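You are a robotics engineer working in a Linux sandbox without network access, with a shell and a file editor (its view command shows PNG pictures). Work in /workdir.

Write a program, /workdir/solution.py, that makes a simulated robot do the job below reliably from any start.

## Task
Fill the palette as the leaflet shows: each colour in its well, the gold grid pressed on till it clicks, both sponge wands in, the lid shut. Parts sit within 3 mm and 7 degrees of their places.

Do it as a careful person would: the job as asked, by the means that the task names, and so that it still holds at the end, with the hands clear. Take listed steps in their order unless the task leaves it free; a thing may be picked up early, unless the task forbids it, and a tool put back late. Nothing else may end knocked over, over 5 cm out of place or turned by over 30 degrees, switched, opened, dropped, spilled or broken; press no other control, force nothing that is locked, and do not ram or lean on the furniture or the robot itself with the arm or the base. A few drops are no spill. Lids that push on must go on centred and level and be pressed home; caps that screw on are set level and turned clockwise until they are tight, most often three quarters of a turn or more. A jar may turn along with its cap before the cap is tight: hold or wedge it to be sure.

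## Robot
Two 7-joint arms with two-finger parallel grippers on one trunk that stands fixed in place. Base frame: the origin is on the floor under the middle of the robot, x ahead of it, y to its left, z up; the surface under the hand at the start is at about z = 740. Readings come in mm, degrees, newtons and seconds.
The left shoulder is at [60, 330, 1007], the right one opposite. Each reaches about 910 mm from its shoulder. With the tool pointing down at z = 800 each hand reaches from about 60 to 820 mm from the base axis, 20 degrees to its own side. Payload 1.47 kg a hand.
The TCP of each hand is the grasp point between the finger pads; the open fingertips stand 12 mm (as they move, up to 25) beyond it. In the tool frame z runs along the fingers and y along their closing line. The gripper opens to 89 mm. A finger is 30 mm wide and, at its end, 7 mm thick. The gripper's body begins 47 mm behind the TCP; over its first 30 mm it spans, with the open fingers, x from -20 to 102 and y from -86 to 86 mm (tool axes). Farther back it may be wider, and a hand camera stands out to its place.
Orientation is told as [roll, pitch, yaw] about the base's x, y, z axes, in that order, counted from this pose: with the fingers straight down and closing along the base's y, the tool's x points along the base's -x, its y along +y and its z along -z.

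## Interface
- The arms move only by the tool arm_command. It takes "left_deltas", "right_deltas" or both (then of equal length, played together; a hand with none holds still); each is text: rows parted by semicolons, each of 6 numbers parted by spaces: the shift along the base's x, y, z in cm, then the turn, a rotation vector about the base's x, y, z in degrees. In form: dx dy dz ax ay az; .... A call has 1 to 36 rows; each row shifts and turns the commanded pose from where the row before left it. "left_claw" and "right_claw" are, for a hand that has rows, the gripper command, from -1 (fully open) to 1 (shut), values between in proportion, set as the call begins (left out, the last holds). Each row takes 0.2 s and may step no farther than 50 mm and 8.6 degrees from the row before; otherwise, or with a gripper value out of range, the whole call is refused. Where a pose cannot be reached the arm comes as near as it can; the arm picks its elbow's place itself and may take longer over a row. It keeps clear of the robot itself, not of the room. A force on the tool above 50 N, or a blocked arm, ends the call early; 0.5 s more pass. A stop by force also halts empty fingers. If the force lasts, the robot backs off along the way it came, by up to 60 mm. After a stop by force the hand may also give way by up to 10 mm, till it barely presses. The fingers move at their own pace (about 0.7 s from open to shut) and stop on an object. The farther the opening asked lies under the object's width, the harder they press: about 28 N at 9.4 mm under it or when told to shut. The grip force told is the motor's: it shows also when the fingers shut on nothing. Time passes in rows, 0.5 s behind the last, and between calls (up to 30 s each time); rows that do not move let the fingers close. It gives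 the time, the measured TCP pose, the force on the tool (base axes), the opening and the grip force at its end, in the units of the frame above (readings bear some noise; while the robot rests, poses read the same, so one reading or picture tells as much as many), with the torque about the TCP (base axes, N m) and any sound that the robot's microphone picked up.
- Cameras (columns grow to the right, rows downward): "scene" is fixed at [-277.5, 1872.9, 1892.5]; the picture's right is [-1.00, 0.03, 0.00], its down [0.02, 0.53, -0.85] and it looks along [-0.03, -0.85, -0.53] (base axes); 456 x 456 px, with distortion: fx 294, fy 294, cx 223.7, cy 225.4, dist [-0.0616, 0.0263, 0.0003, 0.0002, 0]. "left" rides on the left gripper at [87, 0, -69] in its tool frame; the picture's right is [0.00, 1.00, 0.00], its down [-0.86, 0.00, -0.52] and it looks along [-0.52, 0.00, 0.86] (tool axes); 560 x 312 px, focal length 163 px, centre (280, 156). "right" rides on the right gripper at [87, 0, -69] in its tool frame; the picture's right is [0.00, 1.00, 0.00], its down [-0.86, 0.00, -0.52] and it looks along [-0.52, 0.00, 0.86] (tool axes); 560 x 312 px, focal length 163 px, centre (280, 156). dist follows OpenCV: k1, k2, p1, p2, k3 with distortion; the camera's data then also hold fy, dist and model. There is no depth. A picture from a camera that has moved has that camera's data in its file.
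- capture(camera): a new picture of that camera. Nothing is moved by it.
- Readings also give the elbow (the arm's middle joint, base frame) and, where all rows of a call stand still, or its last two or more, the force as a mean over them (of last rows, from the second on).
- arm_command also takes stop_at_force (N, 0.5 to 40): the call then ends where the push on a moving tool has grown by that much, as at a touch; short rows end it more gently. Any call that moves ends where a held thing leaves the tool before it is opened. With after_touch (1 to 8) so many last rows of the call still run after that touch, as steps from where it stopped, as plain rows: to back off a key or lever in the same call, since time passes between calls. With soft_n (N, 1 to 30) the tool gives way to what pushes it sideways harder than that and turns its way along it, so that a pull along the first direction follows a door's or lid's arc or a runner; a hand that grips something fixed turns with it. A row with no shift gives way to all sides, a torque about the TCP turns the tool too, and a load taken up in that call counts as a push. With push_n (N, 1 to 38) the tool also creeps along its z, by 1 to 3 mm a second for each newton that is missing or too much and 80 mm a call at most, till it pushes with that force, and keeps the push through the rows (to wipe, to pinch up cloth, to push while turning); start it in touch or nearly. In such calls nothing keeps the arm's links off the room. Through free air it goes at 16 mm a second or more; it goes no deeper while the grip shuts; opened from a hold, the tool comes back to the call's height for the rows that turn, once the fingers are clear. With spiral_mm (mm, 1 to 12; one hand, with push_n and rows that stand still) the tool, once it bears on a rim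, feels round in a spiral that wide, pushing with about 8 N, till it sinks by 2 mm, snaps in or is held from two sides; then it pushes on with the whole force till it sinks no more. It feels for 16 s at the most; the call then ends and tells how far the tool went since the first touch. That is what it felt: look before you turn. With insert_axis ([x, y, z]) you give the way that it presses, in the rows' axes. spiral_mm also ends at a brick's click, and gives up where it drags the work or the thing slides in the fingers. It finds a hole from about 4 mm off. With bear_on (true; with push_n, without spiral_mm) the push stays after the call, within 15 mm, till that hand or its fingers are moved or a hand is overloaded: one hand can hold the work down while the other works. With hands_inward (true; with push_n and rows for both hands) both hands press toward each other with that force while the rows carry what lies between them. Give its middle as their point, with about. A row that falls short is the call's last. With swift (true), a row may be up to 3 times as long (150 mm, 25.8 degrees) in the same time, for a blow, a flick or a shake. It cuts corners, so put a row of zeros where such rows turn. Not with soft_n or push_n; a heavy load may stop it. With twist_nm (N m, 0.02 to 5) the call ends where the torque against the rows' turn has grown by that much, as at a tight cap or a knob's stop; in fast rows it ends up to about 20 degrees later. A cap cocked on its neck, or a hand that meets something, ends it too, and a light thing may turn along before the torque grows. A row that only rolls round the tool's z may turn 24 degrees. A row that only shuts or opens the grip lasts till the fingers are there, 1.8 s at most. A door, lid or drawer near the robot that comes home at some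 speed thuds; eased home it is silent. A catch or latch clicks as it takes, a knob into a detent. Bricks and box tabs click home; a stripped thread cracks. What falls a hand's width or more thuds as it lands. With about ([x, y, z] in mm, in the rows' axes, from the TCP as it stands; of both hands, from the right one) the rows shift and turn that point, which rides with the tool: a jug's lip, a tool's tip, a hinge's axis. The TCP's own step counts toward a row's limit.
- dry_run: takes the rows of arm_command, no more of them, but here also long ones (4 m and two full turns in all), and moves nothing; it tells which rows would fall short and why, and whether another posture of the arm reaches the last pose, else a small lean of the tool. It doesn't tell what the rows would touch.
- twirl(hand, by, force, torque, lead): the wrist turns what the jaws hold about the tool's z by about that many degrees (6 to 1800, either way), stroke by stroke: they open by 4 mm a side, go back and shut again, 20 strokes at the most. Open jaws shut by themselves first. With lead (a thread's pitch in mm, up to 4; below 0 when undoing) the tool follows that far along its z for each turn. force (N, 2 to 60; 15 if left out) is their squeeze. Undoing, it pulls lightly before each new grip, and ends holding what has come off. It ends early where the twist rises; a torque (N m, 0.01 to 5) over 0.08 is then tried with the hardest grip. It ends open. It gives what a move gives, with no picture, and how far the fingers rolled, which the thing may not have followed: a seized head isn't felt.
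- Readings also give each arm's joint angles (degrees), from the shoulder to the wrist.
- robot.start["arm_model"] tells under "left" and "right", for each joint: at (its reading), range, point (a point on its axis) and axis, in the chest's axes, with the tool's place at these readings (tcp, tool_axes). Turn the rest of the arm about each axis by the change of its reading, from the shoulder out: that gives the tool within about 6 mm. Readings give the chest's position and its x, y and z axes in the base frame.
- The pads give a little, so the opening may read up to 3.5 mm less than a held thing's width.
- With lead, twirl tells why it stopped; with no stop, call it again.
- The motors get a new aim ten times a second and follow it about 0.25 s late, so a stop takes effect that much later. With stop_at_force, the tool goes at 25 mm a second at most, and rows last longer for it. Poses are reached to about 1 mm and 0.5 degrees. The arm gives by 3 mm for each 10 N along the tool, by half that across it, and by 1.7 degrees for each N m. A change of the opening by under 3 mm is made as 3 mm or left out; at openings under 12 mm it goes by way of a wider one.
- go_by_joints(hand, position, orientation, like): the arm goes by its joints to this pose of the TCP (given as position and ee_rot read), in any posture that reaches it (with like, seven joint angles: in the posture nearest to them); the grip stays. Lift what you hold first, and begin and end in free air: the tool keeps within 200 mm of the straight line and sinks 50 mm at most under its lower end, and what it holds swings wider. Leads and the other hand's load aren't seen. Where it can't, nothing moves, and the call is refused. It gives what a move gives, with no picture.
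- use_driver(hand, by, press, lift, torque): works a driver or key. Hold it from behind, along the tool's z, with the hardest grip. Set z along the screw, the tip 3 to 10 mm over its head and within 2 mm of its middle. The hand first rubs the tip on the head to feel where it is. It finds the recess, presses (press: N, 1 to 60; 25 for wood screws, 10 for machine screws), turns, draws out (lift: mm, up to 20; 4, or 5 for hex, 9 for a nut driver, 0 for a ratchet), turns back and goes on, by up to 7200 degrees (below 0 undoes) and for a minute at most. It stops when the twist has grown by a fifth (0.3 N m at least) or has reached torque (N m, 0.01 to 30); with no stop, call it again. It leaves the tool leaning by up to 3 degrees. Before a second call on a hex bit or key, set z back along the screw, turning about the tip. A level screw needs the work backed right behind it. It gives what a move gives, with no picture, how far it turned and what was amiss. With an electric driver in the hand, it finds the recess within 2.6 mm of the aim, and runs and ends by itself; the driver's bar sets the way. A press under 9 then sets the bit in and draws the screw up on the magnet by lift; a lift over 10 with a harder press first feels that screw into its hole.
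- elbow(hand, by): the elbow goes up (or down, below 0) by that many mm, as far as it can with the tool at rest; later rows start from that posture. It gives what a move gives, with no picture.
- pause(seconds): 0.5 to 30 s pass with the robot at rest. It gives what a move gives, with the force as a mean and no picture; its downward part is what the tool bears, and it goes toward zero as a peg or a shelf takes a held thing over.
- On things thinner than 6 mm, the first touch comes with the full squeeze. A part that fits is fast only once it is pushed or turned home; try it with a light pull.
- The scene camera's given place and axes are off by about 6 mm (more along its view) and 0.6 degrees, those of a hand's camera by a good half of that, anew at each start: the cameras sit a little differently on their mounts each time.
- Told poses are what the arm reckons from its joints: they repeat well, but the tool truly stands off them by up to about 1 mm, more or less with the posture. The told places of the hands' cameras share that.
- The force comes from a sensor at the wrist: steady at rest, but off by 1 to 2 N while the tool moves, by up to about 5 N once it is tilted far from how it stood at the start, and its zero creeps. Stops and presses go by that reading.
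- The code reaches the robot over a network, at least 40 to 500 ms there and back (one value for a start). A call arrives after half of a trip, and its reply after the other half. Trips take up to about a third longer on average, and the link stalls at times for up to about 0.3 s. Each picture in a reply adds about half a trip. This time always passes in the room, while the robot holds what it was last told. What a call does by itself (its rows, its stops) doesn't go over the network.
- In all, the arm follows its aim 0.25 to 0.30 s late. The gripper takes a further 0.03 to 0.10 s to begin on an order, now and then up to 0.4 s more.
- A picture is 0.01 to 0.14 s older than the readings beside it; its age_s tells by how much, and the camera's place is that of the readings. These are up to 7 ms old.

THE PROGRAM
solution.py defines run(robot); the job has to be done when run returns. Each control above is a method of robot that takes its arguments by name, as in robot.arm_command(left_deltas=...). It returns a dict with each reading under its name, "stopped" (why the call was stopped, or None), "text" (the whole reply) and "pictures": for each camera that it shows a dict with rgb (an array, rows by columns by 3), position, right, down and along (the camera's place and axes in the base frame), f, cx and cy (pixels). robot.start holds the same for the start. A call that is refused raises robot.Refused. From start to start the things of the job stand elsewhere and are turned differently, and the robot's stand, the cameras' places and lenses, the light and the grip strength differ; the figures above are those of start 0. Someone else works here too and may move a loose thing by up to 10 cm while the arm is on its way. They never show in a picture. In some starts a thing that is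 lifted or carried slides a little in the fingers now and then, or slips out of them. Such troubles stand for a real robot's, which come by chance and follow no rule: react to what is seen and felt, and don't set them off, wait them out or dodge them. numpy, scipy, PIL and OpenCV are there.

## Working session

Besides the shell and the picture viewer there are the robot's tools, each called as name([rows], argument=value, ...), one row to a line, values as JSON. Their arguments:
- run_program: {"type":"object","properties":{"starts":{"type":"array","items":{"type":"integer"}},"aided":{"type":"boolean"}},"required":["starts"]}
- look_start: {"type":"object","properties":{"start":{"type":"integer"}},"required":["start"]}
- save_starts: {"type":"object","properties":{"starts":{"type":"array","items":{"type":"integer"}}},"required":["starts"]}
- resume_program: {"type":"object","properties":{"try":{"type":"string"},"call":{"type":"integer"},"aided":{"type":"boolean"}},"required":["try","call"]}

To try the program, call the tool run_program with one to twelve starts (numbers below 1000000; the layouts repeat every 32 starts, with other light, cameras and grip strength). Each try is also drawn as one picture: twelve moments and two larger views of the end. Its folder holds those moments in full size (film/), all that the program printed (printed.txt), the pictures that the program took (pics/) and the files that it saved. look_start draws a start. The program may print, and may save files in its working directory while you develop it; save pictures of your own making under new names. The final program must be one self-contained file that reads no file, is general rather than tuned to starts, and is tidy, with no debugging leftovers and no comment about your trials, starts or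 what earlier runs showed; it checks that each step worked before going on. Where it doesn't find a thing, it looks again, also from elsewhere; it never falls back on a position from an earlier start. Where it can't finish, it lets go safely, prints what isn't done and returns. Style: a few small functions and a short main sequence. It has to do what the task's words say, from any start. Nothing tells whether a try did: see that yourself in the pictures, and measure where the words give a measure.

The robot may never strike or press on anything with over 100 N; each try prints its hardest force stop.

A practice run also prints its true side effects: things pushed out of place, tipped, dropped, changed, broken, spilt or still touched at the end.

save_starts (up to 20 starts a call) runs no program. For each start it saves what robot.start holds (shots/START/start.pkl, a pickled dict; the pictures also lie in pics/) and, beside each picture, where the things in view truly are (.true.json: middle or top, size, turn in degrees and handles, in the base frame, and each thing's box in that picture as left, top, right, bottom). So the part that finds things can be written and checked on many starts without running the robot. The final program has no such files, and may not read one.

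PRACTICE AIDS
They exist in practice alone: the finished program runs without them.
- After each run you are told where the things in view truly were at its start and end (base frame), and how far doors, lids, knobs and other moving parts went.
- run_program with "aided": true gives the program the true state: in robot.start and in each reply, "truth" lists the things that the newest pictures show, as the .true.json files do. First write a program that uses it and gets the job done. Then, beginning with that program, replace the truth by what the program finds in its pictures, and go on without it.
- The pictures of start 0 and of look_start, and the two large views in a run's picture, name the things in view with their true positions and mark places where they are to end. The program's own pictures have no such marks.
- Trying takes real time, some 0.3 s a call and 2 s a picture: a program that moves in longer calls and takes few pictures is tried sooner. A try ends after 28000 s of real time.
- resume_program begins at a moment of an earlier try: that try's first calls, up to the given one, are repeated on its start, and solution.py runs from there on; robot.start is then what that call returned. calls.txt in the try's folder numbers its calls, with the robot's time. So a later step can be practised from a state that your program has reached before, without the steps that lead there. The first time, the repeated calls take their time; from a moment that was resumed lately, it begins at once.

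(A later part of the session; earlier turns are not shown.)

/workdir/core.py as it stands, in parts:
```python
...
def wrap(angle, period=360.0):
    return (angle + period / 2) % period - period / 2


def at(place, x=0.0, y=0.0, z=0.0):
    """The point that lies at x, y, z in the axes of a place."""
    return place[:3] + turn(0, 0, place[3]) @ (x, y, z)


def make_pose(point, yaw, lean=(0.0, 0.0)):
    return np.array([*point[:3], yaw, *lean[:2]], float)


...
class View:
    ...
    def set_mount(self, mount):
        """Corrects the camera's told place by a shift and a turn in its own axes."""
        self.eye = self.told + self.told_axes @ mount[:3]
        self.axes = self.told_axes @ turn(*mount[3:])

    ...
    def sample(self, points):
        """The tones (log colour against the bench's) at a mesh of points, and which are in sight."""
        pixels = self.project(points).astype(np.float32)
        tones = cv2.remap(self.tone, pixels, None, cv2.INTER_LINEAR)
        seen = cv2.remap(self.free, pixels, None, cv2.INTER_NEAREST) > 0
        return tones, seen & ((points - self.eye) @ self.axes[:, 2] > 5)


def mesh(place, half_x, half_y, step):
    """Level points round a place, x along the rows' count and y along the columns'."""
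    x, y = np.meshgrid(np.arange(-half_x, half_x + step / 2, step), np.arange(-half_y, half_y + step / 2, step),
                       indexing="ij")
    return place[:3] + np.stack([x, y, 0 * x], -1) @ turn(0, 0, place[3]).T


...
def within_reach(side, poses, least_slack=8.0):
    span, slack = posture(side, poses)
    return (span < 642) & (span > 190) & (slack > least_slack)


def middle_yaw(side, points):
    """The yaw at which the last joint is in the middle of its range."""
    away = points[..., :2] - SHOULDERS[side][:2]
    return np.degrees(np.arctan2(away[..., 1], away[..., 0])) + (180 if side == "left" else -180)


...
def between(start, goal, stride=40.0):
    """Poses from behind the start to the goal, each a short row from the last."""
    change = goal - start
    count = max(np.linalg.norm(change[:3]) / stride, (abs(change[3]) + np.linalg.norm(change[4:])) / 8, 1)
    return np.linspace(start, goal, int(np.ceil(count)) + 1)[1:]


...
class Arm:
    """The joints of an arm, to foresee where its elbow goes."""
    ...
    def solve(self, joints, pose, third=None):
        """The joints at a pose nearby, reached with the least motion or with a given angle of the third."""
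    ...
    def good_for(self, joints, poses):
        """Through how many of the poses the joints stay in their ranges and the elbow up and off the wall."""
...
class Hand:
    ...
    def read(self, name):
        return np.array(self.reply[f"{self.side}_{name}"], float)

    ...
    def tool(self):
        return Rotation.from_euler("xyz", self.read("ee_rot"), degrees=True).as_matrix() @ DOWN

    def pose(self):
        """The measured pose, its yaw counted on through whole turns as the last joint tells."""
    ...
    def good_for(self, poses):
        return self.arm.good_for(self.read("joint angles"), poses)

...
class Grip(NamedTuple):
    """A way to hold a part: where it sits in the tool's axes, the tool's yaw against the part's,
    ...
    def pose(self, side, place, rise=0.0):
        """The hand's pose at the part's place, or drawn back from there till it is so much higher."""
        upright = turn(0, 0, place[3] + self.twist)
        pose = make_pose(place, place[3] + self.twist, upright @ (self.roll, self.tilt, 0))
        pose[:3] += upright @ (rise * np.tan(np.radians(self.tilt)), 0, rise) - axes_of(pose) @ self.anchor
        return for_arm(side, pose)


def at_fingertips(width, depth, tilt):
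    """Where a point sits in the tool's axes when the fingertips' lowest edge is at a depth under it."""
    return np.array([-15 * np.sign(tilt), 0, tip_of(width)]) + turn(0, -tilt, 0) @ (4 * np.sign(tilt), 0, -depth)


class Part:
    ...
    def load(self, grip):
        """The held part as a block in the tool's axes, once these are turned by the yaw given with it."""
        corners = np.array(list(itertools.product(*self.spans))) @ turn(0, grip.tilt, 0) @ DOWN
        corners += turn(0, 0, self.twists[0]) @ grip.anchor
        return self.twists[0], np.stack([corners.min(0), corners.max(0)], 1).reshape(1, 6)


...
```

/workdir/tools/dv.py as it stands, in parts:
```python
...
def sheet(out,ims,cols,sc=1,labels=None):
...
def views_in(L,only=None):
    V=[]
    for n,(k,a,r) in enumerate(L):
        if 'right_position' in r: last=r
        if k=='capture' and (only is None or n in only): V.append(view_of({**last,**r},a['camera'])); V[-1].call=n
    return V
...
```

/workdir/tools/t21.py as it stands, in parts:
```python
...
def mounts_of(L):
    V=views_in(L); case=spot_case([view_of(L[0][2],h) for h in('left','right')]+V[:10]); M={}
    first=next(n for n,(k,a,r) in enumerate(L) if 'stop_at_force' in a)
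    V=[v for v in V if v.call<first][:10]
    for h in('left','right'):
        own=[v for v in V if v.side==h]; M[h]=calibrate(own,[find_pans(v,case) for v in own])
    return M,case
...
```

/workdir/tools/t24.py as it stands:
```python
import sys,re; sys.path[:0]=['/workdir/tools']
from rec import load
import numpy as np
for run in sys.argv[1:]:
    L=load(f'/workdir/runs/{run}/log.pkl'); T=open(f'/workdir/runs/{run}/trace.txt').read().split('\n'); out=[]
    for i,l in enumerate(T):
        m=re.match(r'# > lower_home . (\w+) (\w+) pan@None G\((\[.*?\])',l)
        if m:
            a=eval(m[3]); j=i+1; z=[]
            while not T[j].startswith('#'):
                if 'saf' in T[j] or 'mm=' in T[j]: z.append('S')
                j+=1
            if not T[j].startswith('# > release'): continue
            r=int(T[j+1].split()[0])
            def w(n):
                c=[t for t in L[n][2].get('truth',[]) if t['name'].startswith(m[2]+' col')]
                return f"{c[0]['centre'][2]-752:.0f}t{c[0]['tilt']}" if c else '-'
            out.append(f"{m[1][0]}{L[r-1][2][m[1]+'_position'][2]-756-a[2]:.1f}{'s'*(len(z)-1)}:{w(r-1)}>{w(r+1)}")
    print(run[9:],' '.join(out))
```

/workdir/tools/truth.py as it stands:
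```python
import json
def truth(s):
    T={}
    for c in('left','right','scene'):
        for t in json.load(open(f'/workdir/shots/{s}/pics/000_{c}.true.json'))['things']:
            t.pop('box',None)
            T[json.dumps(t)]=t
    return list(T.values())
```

```bash
cd /workdir && grep -m2 "lower_home" runs/023_start113/trace.txt; sed -i 's/lower_home . (\\w+) (\\w+) pan@None G/lower_home . (\\w+) (\\w+) pan@None G/' tools/t24.py; grep -A6 -m1 "> lower_home" runs/023_start113/trace.txt | cut -c1-150
```

```text
# > lower_home . right cream pan@None G([0.3, 0.0, 18.9],0,0.0,0.0)
# < lower_home None  cpu 0.0
# > lower_home . right cream pan@None G([0.3, 0.0, 18.9],0,0.0,0.0)
81 arm r 2  162.8 [624.9,-81.2,789.3] [0.0,-0.1,0.0] F[-0.3,-0.7,-0.3] w 28.0   | J[18,40,7,90,-6,50,-153]
82 arm r 2  163.8 [624.8,-81.1,790.2] [0.0,-0.1,-0.5] F[-0.4,-0.3,-0.4] w 28.0   | J[20,40,5,90,-4,50,-153]
83 arm r 10 saf=3.0 166.7 [624.6,-81.0,776.9] [0.0,-0.1,-0.5] F[-0.2,-0.5,0.3] w 28.0 STOP 10 (right hand): the force on the tool changed by as much a
84 arm r 1  167.5 [624.6,-81.0,776.9] [0.0,-0.1,-0.5] F[-0.9,-0.8,2.0] w 28.0   | J[20,42,5,90,-4,49,-153]
# < lower_home None  cpu 0.0
# > release right G([0.3, 0.0, 18.9],0,0.0,0.0) [624.7, -81.4, 756.0, -0.2]
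```

```bash
cd /workdir && sed -i "s/            if not T\[j\].startswith('# > release'): continue/            j+=1\n            if not T[j].startswith('# > release'): continue/" tools/t24.py && python tools/t24.py 023_start{113,117,122,125,116,120,124,127,99,101,105,106} 022_start{2,4,8,22}
```

```text
113 r2.0:2t0>0t0 r1.8:2t0>0t0 r2.0:2t0>0t0 l2.0:2t0>0t0 r1.0:1t0>0t0 r1.7:2t0>0t0 r2.0:2t0>0t0 r0.6:1t0>0t0 r2.1:2t0>0t0
117 r0.7:1t0>0t0 l0.9:1t0>0t0 r2.0:2t1>0t0 r1.7:1t0>0t0 r0.7:1t1>0t0 l1.7:2t1>0t0 r1.4:1t0>0t0 r1.4:2t1>0t0 r1.9:2t0>0t0
122 r2.6:2t0>0t0 r0.7:1t0>0t0 r2.0:2t0>0t0 r0.9:1t0>0t0 r1.2:1t1>0t0 r0.7:1t0>0t0 l1.8:2t0>0t0 l1.5:2t0>0t0 l1.6:2t0>0t0
125 r1.7:2t0>0t0 r1.9:2t0>0t0 r1.0:1t0>0t0 r1.9:2t1>0t0 r1.5:1t1>0t0 r1.4:2t1>0t0 r2.0:2t0>0t0 r1.1:1t1>0t0 r0.5:1t0>0t0
116 r1.9:2t0>0t0 r1.7:2t0>0t0 r0.7:1t0>0t0 r2.0:2t1>0t0 r0.7:1t1>0t0 r1.7:2t0>0t0
120 l1.1:1t0>0t0 l0.7:1t1>0t0 r0.7:1t1>0t0 r0.9:1t0>0t0 r1.2:1t0>0t0 r1.4:1t0>0t0 r1.4:1t0>0t0 l1.9:2t0>0t0 l2.8:3t0>0t0
124 r1.9:2t0>0t0 r1.0:1t0>0t0 r0.8:1t0>0t0 r1.6:2t0>0t0 r0.4:1t0>0t0 r1.1:2t0>0t0 r1.1:2t0>0t0 l1.6:2t0>0t0 r1.5:2t0>0t0
127 r0.8:1t0>0t0 r1.3:1t0>0t0 r0.9:1t0>0t0 l1.6:2t1>0t0 r1.8:2t0>0t0 r1.2:2t1>0t0 r1.6:2t1>0t0 r1.9:2t0>0t0 r0.9:1t1>0t0
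99 r2.0:2t0>0t0 r1.3:2t0>0t0 r1.8:2t0>0t0 r1.4:2t1>0t0 r0.6:1t0>0t0 r1.1:1t1>0t0 r1.9:2t0>0t0 r1.8:2t0>0t0 r1.9:2t0>0t0
101 r0.9:1t0>0t0 r1.8:2t0>0t0 r1.7:2t0>0t0 r2.1:2t0>0t0 r1.6:2t0>0t0 r1.9:2t1>0t0 r1.7:2t0>0t0 l1.4:2t1>0t0 l0.5:1t1>0t0
105 r1.7:2t1>0t0 r1.7:2t1>0t0 r1.7:2t0>0t0 r1.3:1t0>0t0 l1.3:2t0>0t0 r2.1:2t1>0t0 r1.8:3t1>0t0 r1.6:2t1>0t0 r1.6:2t1>0t0
106 r1.8:2t0>0t0 r1.6:2t0>0t0 r2.0:2t0>0t0 r1.8:2t1>0t0 r0.7:1t0>0t0 r1.8:2t0>0t0 r2.1:3t1>0t0 r0.6:1t0>0t0 l2.3:2t1>0t0
2 r2.7:2t0>0t0 r2.0:2t0>0t0 r2.1:2t0>0t0 r1.8:2t0>0t0 r1.6:2t1>0t0 r2.0:2t0>0t0 r2.4:2t0>0t0 r2.4:2t0>0t0 r1.8:2t1>0t0
4 r0.8:1t0>0t0 r0.8:2t0>0t0 r0.7:1t1>0t0 r1.4:1t0>0t0 r0.3:1t0>0t0 r0.9:1t1>0t0 r1.1:1t0>0t0 r1.5:2t0>0t0 r2.5:2t1>0t0
8 r1.4:2t1>0t0 r0.6:1t0>0t0 r1.7:2t0>0t0 r2.9:2t0>0t0 r2.0:2t0>0t0 r1.6:2t1>0t0 r1.9:2t0>0t0 r0.5:1t0>0t0 l1.7:2t0>0t0
22 r0.8:1t0>0t0 r0.8:1t0>0t0 r1.0:1t0>0t0 r1.8:2t1>0t0 r1.8:2t0>0t0 r1.8:2t1>0t0 r1.6:2t1>0t0 r1.9:2t0>0t0 l1.6:2t1>0t0
```

```bash
cd /workdir && cat tools/plan0.py; cat > tools/t25.py <<'E'
from dv import *
np.set_printoptions(precision=0,suppress=True,linewidth=200)
st=load('/workdir/runs/023_start106/log.pkl')[0][2]
for side in ('right','left'):
  arm=Arm(st,side); print(arm.ranges.tolist())
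  for x,y in ((330,-120),(400,-120),(480,-120),(400,-300),(400,60),(560,-280),(560,80),(400,180)):
    out=[]
    for yaw in range(0,360,45):
        s=''
        for tilt in (55,-35):
            g=Grip(at_fingertips(28,7,55),yaw,tilt); p=g.pose(side,np.array([x,y,748.,0]))
            j=np.array(st[side+'_joint angles']); h=make_pose(st[side+'_position'],middle_yaw(side,np.array(st[side+'_position']))+(1 if side=='left' else -1)*j[6])
            for q in between(h,p): j=arm.solve(j,q,0)
            ok=any(arm.good_for(arm.solve(j,p,t),[p]) for t in(0,-20,20,-40,40))
            s+=('R' if within_reach(side,p) else '-')+(f'{j[5]:.0f}' if ok else 'x')+' '
        out.append(s.ljust(10))
    print(side,x,y,'|'.join(out))
E
python tools/t25.py
```

```text
from dv import *
import time
class Fake:
    def __init__(s,st): s.start=st
def bench_for(s):
    st=pickle.load(open(f'/workdir/shots/{s}/start.pkl','rb')); r=Fake(st)
    H={h:Hand(r,h) for h in('left','right')}
    b=Bench(H,np.array([*case_true(s),752,0.])); T=truth(s); w=[]
    for t in T:
        c=t['centre']
        for p in b.pans:
            if t['name'].startswith(p.name.split()[0]+' col'): p.place=np.array([c[0],c[1],748,t['yaw']],float)
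        if t['name']=='gold grid': b.grid.place=np.array([c[0],c[1],748,t['yaw']],float)
        if t['name']=='sponge wand': w.append(np.array([*c,t['yaw']+90],float))
    for a,p in zip(b.wands,w): a.place=p
    b.rest=w; b.leaflet[0]=max(b.case[0]+214,max(p.place[0] for p in b.pans if p.place is not None)+45)
    for h in H.values():
        spot=np.array([340,480 if h.side=='left' else b.case[1]-260,1020]); h.aim=make_pose(spot,middle_yaw(h.side,spot)+(-100 if h.side=='left' else 100))
    return b
if __name__=='__main__':
  for s in map(int,sys.argv[1:]) if sys.argv[1:] else range(32):
    b=bench_for(s); out=[]; t0=time.time(); b.active=b.hands['right']
    hid=[p for p in b.pans if p.place is not None and b.hidden(p)]
    for n,p in enumerate(hid+b.parts):
        if p.place is None: continue
        b.lid=LID_UPRIGHT if n<len(hid) else 111
        for k in range(1 if n<len(hid) else 2):
            for h,g,seat in b.picks(p,p.place):
                if b.way(h,g.pose(h.side,p.place,HOVER),p.approach) is not None: break
            else: out.append(f'NONE {p.name} {in_local(b.case,p.place)[:2].round()}'); break
            if n<len(hid): seat=None; out.append('*')
            b.active=h; h.aim=g.pose(h.side,p.place,HOVER); h.load=p.load(g); h.reply={**h.reply,h.side+'_grip_width':p.width}
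            gp=gaps(g.pose(h.side,p.place),hand_blocks(p.approach),b.tall_things())[0]
            tag=h.side[0].upper()+(f'[{p.name[:3]} {in_local(b.case,p.place)[:2].round().astype(int)} t{g.tilt} r{g.roll} s{wrap(g.twist-p.twists[0],90):.0f} g{gp:.0f}{"" if seat else " relay"}]' if g.cost or not seat else '')
            goal=p.goal(b.case)
            if not seat:
                try: goal,put=b.free_spot(h,p,g)
                except Trouble as e: out.append(tag+str(e)); h.load=None; break
            else: put=seat
            p.place=None
            if b.way(h,put.pose(h.side,goal,HOVER)) is None: tag+='NOWAY'
            h.aim=put.pose(h.side,goal,HOVER); h.load=None; p.place=goal; out.append(tag)
            if seat: p.seated=True; break
    print(s,''.join(out),round(time.time()-t0),flush=True)
[[-175.0, 175.0], [-116.0, 118.0], [-175.0, 175.0], [-3.0, 181.0], [-175.0, 175.0], [-95.0, 178.0], [-175.0, 175.0]]
right 330 -120 R88 -25   |-94 -14   |R83 R32   |R65 R51   |R51 R66   |-x R70    |R54 R62   |R71 R45   
right 400 -120 R97 -21   |-102 -13  |R86 R34   |R63 R56   |R47 R73   |R45 R76   |R55 R64   |R76 R43   
right 480 -120 R113 -17  |R117 -12  |R89 R38   |R61 R63   |R42 R82   |R40 R84   |R57 R67   |R84 R42   
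right 400 -300 -94 -x    |R88 -26   |R70 R46   |R54 R62   |--98 R70  |R52 R65   |R65 R50   |R84 R31   
right 400 60 R108 R30  |-158 -x   |-118 R25  |R77 R53   |R49 R80   |Rx R96    |R45 R84   |R71 R58   
right 560 -280 -156 -5   |R113 R24  |R77 R51   |R50 R77   |R-65 R92  |R45 R83   |R69 R58   |R103 R31  
right 560 80 -151 R25  |-96 --1   |-87 R34   |R77 R73   |R39 -110  |R22 -141  |R47 -105  |R92 R63   
right 400 180 -89 R37   |-155 -4   |-95 R20   |R93 R54   |R52 -97   |Rx -106   |R37 -111  |R69 R73   
[[-175.0, 175.0], [-116.0, 118.0], [-175.0, 175.0], [-3.0, 181.0], [-175.0, 175.0], [-95.0, 178.0], [-175.0, 175.0]]
left 330 -120 R100 R36  |R64 R65   |R40 R90   |R35 R96   |R54 R76   |R85 R47   |-156 -18  |-130 -8   
left 400 -120 -147 R33  |R70 R65   |R41 R97   |R31 -112  |R50 R86   |R83 R53   |-152 R22  |-135 -2   
left 480 -120 -146 R30  |R78 R66   |R43 -108  |R-49 -x   |R45 -107  |R82 R62   |-x R27    |-108 --16 
left 400 -300 -143 R49  |R71 -83   |R28 -134  |R20 -x    |R58 -83   |-88 R61   |-x R19    |-105 R10  
left 400 60 R99 -24   |R74 R48   |R52 R70   |R42 R81   |R47 R74   |R67 R55   |R93 R31   |-110 -9   
left 560 -280 -105 R48  |-112 -115 |R37 -95   |R3 -107   |R49 -132  |-107 -99  |-x R36    |-105 R9   
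left 560 80 -119 -15  |R93 R46   |R56 R77   |R34 -100  |R37 -103  |R62 R72   |R102 R40  |-153 -10  
left 400 180 R96 -18   |R78 R39   |R58 R59   |R47 R72   |R47 R71   |R59 R58   |R80 R38   |R97 -17   
```

```bash
cd /workdir && cat > tools/t26.py <<'E'
from dv import *
from t21 import mounts_of
np.set_printoptions(precision=2,suppress=True,linewidth=200)
def backness(views, points):
    total,count=0,1e-9
    for view in views:
        tones, seen = view.sample(points)
        weight = seen / np.linalg.norm(points - view.eye, axis=-1) ** 4 * 1e10
        grey = np.clip(tones.mean(-1) - np.ptp(tones,axis=-1), -0.5, 0.25)
        total,count=total+weight*grey,count+weight
    return np.float32(total/count)
def score(light):
    best=[]
    for yaw in range(0,90,6):
        x,y,_=np.moveaxis(mesh(np.array([0,0,0,-yaw]),24,24,1),-1,0)
        bands=[(abs(a-s*16)<1.6)&(abs(b)<12) for a,b in((x,y),(y,x)) for s in(-1,1)]
        rims=[(abs(a-s*9.5)<3.1)&(abs(b)<12) for a,b in((x,y),(y,x)) for s in(-1,1)]
        f=lambda k:cv2.filter2D(light,-1,np.float32(k/k.sum()))
        inner=np.min([f(k) for k in rims],0)
        steps=np.array([inner-f(k) for k in bands])
        best.append(np.minimum(steps.min(0)+steps.mean(0),inner+0.25+0.3))
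    return np.array(best)
ims=[]
for run,a,b,P in(('020_start2',181,205,(619,-178)),('020_start22',50,76,(560,-331))):
    L=load(f'/workdir/runs/{run}/log.pkl'); M,case=mounts_of(L)
    V=[v for v in views_in(L) if a<=v.call<=b][:10]
    for v in V: v.set_mount(M[v.side])
    print([t for t in V[3].truth if np.linalg.norm(np.array(t['centre'][:2])-P)<10], [ (n,r['right_position']) for n,(k,_,r) in enumerate(L) if r.get('stopped') and 'left the tool' in r['stopped']])
    for z in(748,756):
        pts=mesh(np.array([P[0]-30,P[1]+20,z,0]),130,130,1)
        light=backness(V,pts); S=score(light); s=S.max(0)
        ims+=[(light+0.5)*340,np.clip(s,0,1)*700]
        for k in range(4):
            i=np.unravel_index(s.argmax(),s.shape); print(run,z,pts[i],S[:,i[0],i[1]].argmax()*6,s[i].round(3),light[i].round(2)); s=s.copy(); s[max(i[0]-15,0):i[0]+15,max(i[1]-15,0):i[1]+15]=-1
sheet('view/a.png',ims,4,1.4)
E
time python tools/t26.py
```

```text
[{'name': 'purple colour pan', 'centre': [619.0, -178.0, 744.0], 'size': [28.0, 28.0, 8.0], 'yaw': -178.0, 'tilt': 180, 'foot_top_z': [740.0, 748.0]}] [(180, [595.2, -133.8, 809.2])]
020_start2 748 [ 619. -177.  748.] 0 0.467 -0.06
020_start2 748 [678. -28. 748.] 0 0.405 -0.05
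020_start2 748 [ 675. -267.  748.] 48 0.181 -0.1
020_start2 748 [ 644. -250.  748.] 12 0.151 -0.26
020_start2 756 [674. -29. 756.] 84 0.494 -0.05
020_start2 756 [ 616. -176.  756.] 6 0.22 -0.06
020_start2 756 [ 671. -254.  756.] 54 0.18 -0.02
020_start2 756 [ 640. -244.  756.] 0 0.156 -0.3
[{'name': 'yellow colour pan', 'centre': [560.0, -331.0, 744.0], 'size': [28.0, 28.0, 8.0], 'yaw': 134.0, 'tilt': 180, 'foot_top_z': [740.0, 748.0]}] [(49, [542.0, -347.2, 803.5])]
020_start22 748 [ 559. -331.  748.] 42 0.393 -0.09
020_start22 748 [ 660. -214.  748.] 48 0.223 -0.25
020_start22 748 [ 625. -182.  748.] 24 0.094 -0.12
020_start22 748 [ 618. -363.  748.] 66 0.044 -0.15
020_start22 756 [ 659. -211.  756.] 42 0.121 -0.3
020_start22 756 [ 557. -327.  756.] 36 0.112 -0.09
020_start22 756 [ 636. -216.  756.] 66 0.089 -0.3
020_start22 756 [ 660. -181.  756.] 42 0.083 -0.32
real	0m13.095s
user	0m11.549s
sys	0m1.065s
```

View /workdir/view/a.png

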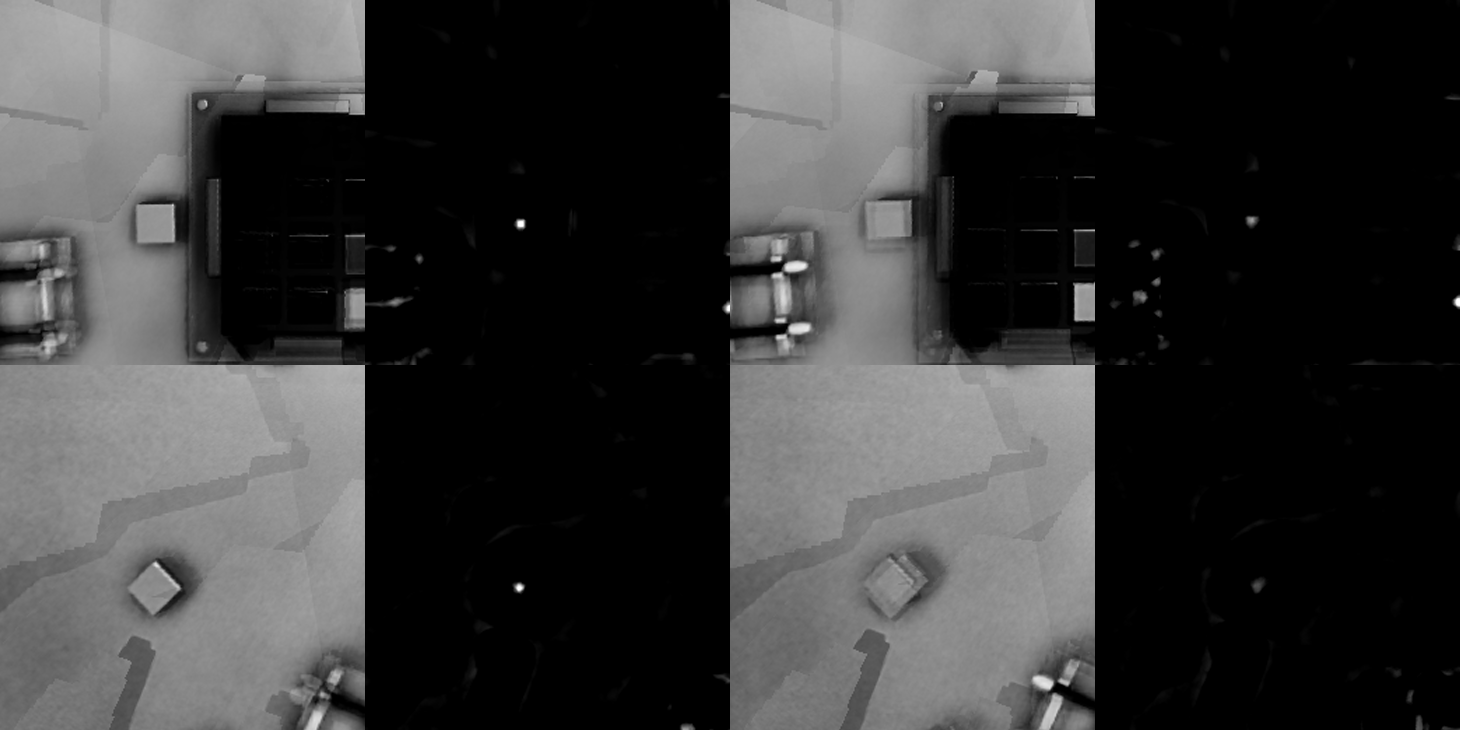

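```bash
cd /workdir && cat > tools/t27.py <<'E'
from dv import *
import re
np.set_printoptions(precision=2,suppress=True,linewidth=200)
for run in sys.argv[1:]:
    L=load(f'/workdir/runs/{run}/log.pkl'); T=open(f'/workdir/runs/{run}/trace.txt').read().split('\n')
    for i,l in enumerate(T):
        m=re.match(r'# > seen_held gold grid@None . (\[.*\])',l)
        if m:
            n=int(T[i-1].split()[0]); v=views_in(L,[n])[0]; a=np.array(eval(m[1]))
            t=[t for t in v.truth if t['name']=='gold grid'][0]; c=(np.array(t['centre'])+(0,0,4)-v.tcp)@v.tool
            P=np.array([[at(np.array([*t['centre'],t['yaw']]),x,y,4) for x in(-57,-19,19,57) for y in(-38,0,38)]]); tn,s=v.sample(P)
            sp=sum('mm=' in x for x in T[i:i+12])
            print(run[4:],v.side[0],a,T[i+1][14:].split('cpu')[0],'true',c.round(1),'yaw',round(wrap(t['yaw']-45-np.degrees(np.arctan2(v.tool[1,0],v.tool[0,0])),90),1),'spirals',sp,'gold',np.median(tn[s],0),'black',np.percentile(v.tone[(v.free>0)&(v.tone.mean(-1)<-.7)&(np.ptp(v.tone,axis=-1)<.15)].mean(-1),(25,75)))
E
python tools/t27.py 023_start{113,117,122,125,120,124,127,99,101,105,106} 022_start{2,4,8,22}
```

```text
start113 r [  0.  -26.9  18.9] [0.8, -27.4, 18.9]   true [  0.6 -26.8  18.5] yaw 0.0 spirals 0 gold [-0.34 -0.54 -1.19] black [-1.5 -1.1]
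start117 l [ 0.3 26.9 18.6] [-1.7, 26.5, 18.6]   true [ 0.5 26.6 18.6] yaw -0.1 spirals 1 gold [-0.04 -0.28 -0.9 ] black [-1.57 -1.48]
start122 l [ -0.3 -26.9  18.3] [-0.5, -27.0, 18.3]   true [  0.7 -27.1  17.9] yaw 0.3 spirals 1 gold [-0.09 -0.25 -0.87] black [-1.68 -1.16]
start125 r [ 0.1 26.9 19. ] [-0.7, 27.2, 19.0]   true [-0.1 27.2 18.3] yaw -0.3 spirals 1 gold [-0.1  -0.28 -0.84] black [-1.74 -1.15]
start120 r [ -0.3 -26.9  19.8] [-0.6, -28.0, 19.8]   true [  0.4 -25.7  18.6] yaw 0.3 spirals 1 gold [ 0.45  0.25 -0.32] black [-1.59 -1.22]
start124 r [ -0.3 -26.9  19. ] [-0.6, -26.0, 19.0]   true [  0.3 -26.3  18.7] yaw 0.2 spirals 1 gold [-0.17 -0.36 -0.91] black [-1.48 -1.23]
start127 l [ -0.1 -26.9  18.8] [1.3, -26.9, 18.8]   true [ -0.5 -27.   19. ] yaw -0.1 spirals 1 gold [-0.11 -0.34 -1.07] black [-1.63 -1.03]
start99 r [ 0.4 26.9 18.8] [0.5, 27.0, 18.8]   true [ 0.4 26.2 18.6] yaw 0.4 spirals 1 gold [-0.13 -0.38 -1.02] black [-1.72 -1.17]
start101 l [  0.2 -26.9  18.6] [0.9, -26.6, 18.6]   true [  0.6 -27.3  18.9] yaw 0.0 spirals 0 gold [-0.46 -0.46 -0.8 ] black [-1.67 -1.19]
start105 l [  0.1 -26.9  19.9] [-0.3, -25.5, 19.9]   true [  0.6 -27.   20. ] yaw -0.2 spirals 1 gold [-0.14 -0.37 -0.96] black [-1.54 -0.93]
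start106 l [  0.  -26.9  18.6] [0.6, -26.7, 18.6]   true [ -0.8 -26.7  18.4] yaw -0.3 spirals 1 gold [ 0.34  0.16 -0.41] black [-1.62 -0.94]
start2 r [ -0.1 -26.9  19.6] [-1.6, -27.2, 19.7]   true [ -0.3 -26.7  19.2] yaw 0.0 spirals 1 gold [ 0.14 -0.07 -0.61] black [-1.59 -1.07]
start4 l [ -0.1 -26.9  19.4] [-0.4, -25.8, 19.4]   true [ -0.4 -27.3  18.6] yaw -0.5 spirals 0 gold [-0.26 -0.32 -0.5 ] black [-1.59 -1.1 ]
start8 r [-0.  26.9 19.3] [0.6, 26.8, 19.3]   true [ 0.8 27.4 19. ] yaw -0.1 spirals 1 gold [-0.48 -0.7  -1.23] black [-1.73 -1.18]
start22 r [ 0.4 26.9 18.5] [-0.6, 26.2, 18.5]   true [ 0.4 27.  17.9] yaw 0.1 spirals 1 gold [-0.27 -0.44 -1.01] black [-1.78 -1.52]
```

```bash
cd /workdir && wc -l src/*.py && cat src/p1*.py
```

```text
  139 src/p1_base.py
  269 src/p2_find.py
  229 src/p3_move.py
  112 src/p4_parts.py
  185 src/p5_bench.py
  327 src/p6_steps.py
 1261 total
"""Fills an eye shadow palette: nine colour pans, the gold grid, two sponge wands, then the lid.

Lengths are in mm and angles in degrees. A pose of a hand is (x, y, z, yaw, lean about x,
lean about y); a place of a thing is (x, y, z of its top, yaw).
"""
import itertools
from typing import NamedTuple

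import cv2
import numpy as np
from scipy.ndimage import gaussian_filter1d
from scipy.optimize import least_squares
from scipy.spatial.transform import Rotation

DOWN = np.diag([-1.0, 1.0, -1.0])
SHOULDERS = {"left": np.array([60.0, 330.0, 1007.0]), "right": np.array([60.0, -330.0, 1007.0])}
TABLE = 740.0
CASE_TOP = TABLE + 12
PAN_HEIGHT = 8.0
PITCH = 38.0
HINGE = np.array([65.5, 0.0, 10.0])
LID_LENGTH = 165.0
LID_OPEN, LID_UPRIGHT = 112.0, 81.0


class Trouble(Exception):
    """A step went wrong; the message says what."""


def turn(*vector):
    return Rotation.from_rotvec(vector, degrees=True).as_matrix()


def dot(first, second):
    return (first * second).sum(-1, keepdims=True)


def unit(vectors):
    return vectors / np.linalg.norm(vectors, axis=-1, keepdims=True)


def wrap(angle, period=360.0):
    return (angle + period / 2) % period - period / 2


def at(place, x=0.0, y=0.0, z=0.0):
    """The point that lies at x, y, z in the axes of a place."""
    return place[:3] + turn(0, 0, place[3]) @ (x, y, z)


def make_pose(point, yaw, lean=(0.0, 0.0)):
    return np.array([*point[:3], yaw, *lean[:2]], float)


def axes_of(pose):
    """The tool's axes at one pose or at many."""
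    angles = np.reshape(pose, (-1, 6))[:, [4, 5, 3]]
    lean, yaw = (Rotation.from_rotvec(angles * part, degrees=True) for part in ((1, 1, 0), (0, 0, 1)))
    return ((lean * yaw).as_matrix() @ DOWN).reshape(*np.shape(pose)[:-1], 3, 3)


def tip_of(opening):
    """How far the fingertips stand beyond the TCP."""
    return np.interp(opening, (0, 8, 28, 36, 45, 60, 89), (24.7, 25.2, 25.4, 24.8, 24.0, 21.4, 12.9))


def hand_blocks(opening):
    """The hand as blocks (x from, to, y from, to, z from, to) in the tool's axes."""
    half, tip = opening / 2, tip_of(opening)
    finger = [(-15, 15, half, half + width, tip - back, tip - front)
              for width, front, back in ((8, 0, 12), (12, 12, 38), (19, 38, 54), (32, 54, 62), (46, 62, 105))]
    mirrored = [(a, b, -d, -c, e, f) for a, b, c, d, e, f in finger]
    body = [(-25, 25, -53, 53, -85, -47), (-37, 37, -53, 53, -135, -85), (-55, -35, -17, 17, -120, -80),
            (20, 108, -17, 17, -100, -64), (-41, 41, -24, 24, -290, -135), (-24, 24, -41, 41, -290, -135)]
    return np.array(finger + mirrored + body, float)


class View:
    """A picture of a hand's camera, with the geometry to measure in it."""

    def __init__(self, picture, tcp, tool, opening, mount=np.zeros(6)):
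        self.rgb = np.asarray(picture["rgb"], np.float32)
        self.told = np.array(picture["position"], float)
        self.told_axes = np.array([picture["right"], picture["down"], picture["along"]], float).T
        self.focal, self.middle = picture["f"], np.array([picture["cx"], picture["cy"]]) - 0.5
        self.tcp, self.tool, self.opening = tcp, tool, opening
        self.set_mount(mount)
        self.free = self.beside_hand()
        self.tone = np.log((self.rgb + 8) / (self.bench_colour() + 8))

    def set_mount(self, mount):
        """Corrects the camera's told place by a shift and a turn in its own axes."""
        self.eye = self.told + self.told_axes @ mount[:3]
        self.axes = self.told_axes @ turn(*mount[3:])

    def project(self, points):
        local = (points - self.eye) @ self.axes
        return self.middle + self.focal * local[..., :2] / np.maximum(local[..., 2:], 1e-3)

    def lift(self, pixels, height):
        """Where the rays through pixels meet a level plane."""
        flat = (np.asarray(pixels, float) - self.middle) / self.focal
        rays = np.concatenate([flat, np.ones_like(flat[..., :1])], -1) @ self.axes.T
        return self.eye + rays * (height - self.eye[2]) / np.minimum(rays[..., 2:], -1e-3)

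    def beside_hand(self):
        """1 in the pixels that the hand does not hide, else 0."""
        free = np.ones(self.rgb.shape[:2], np.uint8)
        for block in hand_blocks(self.opening)[:11]:
            corners = np.array(list(itertools.product(*block.reshape(3, 2))))
            pixels = self.project(self.tcp + corners @ self.tool.T)
            cv2.fillConvexPoly(free, cv2.convexHull(pixels.round().astype(np.int32)), 0)
        return free

    def bench_colour(self):
        """The colour of the bare bench: the commonest tint among the lighter pixels that show it."""
        pixels = np.stack(np.mgrid[:self.rgb.shape[0]:3, :self.rgb.shape[1]:3][::-1], -1)
        spots = self.lift(pixels, TABLE)
        near = (self.free[::3, ::3] > 0) & (np.linalg.norm(spots - self.eye, axis=-1) < 2.2 * (self.eye[2] - TABLE) + 60)
        colours = self.rgb[::3, ::3][near]
        colours = colours[colours.sum(1) > 0.6 * np.percentile(colours.sum(1), 80)]
        logs = np.log(colours + 8)
        tints = logs - logs.mean(1, keepdims=True)
        apart = np.linalg.norm(tints - np.median(tints, 0), axis=1)
        return np.median(colours[apart <= np.median(apart)], 0)

    def sample(self, points):
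        """The tones (log colour against the bench's) at a mesh of points, and which are in sight."""
        pixels = self.project(points).astype(np.float32)
        tones = cv2.remap(self.tone, pixels, None, cv2.INTER_LINEAR)
        seen = cv2.remap(self.free, pixels, None, cv2.INTER_NEAREST) > 0
        return tones, seen & ((points - self.eye) @ self.axes[:, 2] > 5)


def mesh(place, half_x, half_y, step):
    """Level points round a place, x along the rows' count and y along the columns'."""
    x, y = np.meshgrid(np.arange(-half_x, half_x + step / 2, step), np.arange(-half_y, half_y + step / 2, step),
                       indexing="ij")
    return place[:3] + np.stack([x, y, 0 * x], -1) @ turn(0, 0, place[3]).T
```

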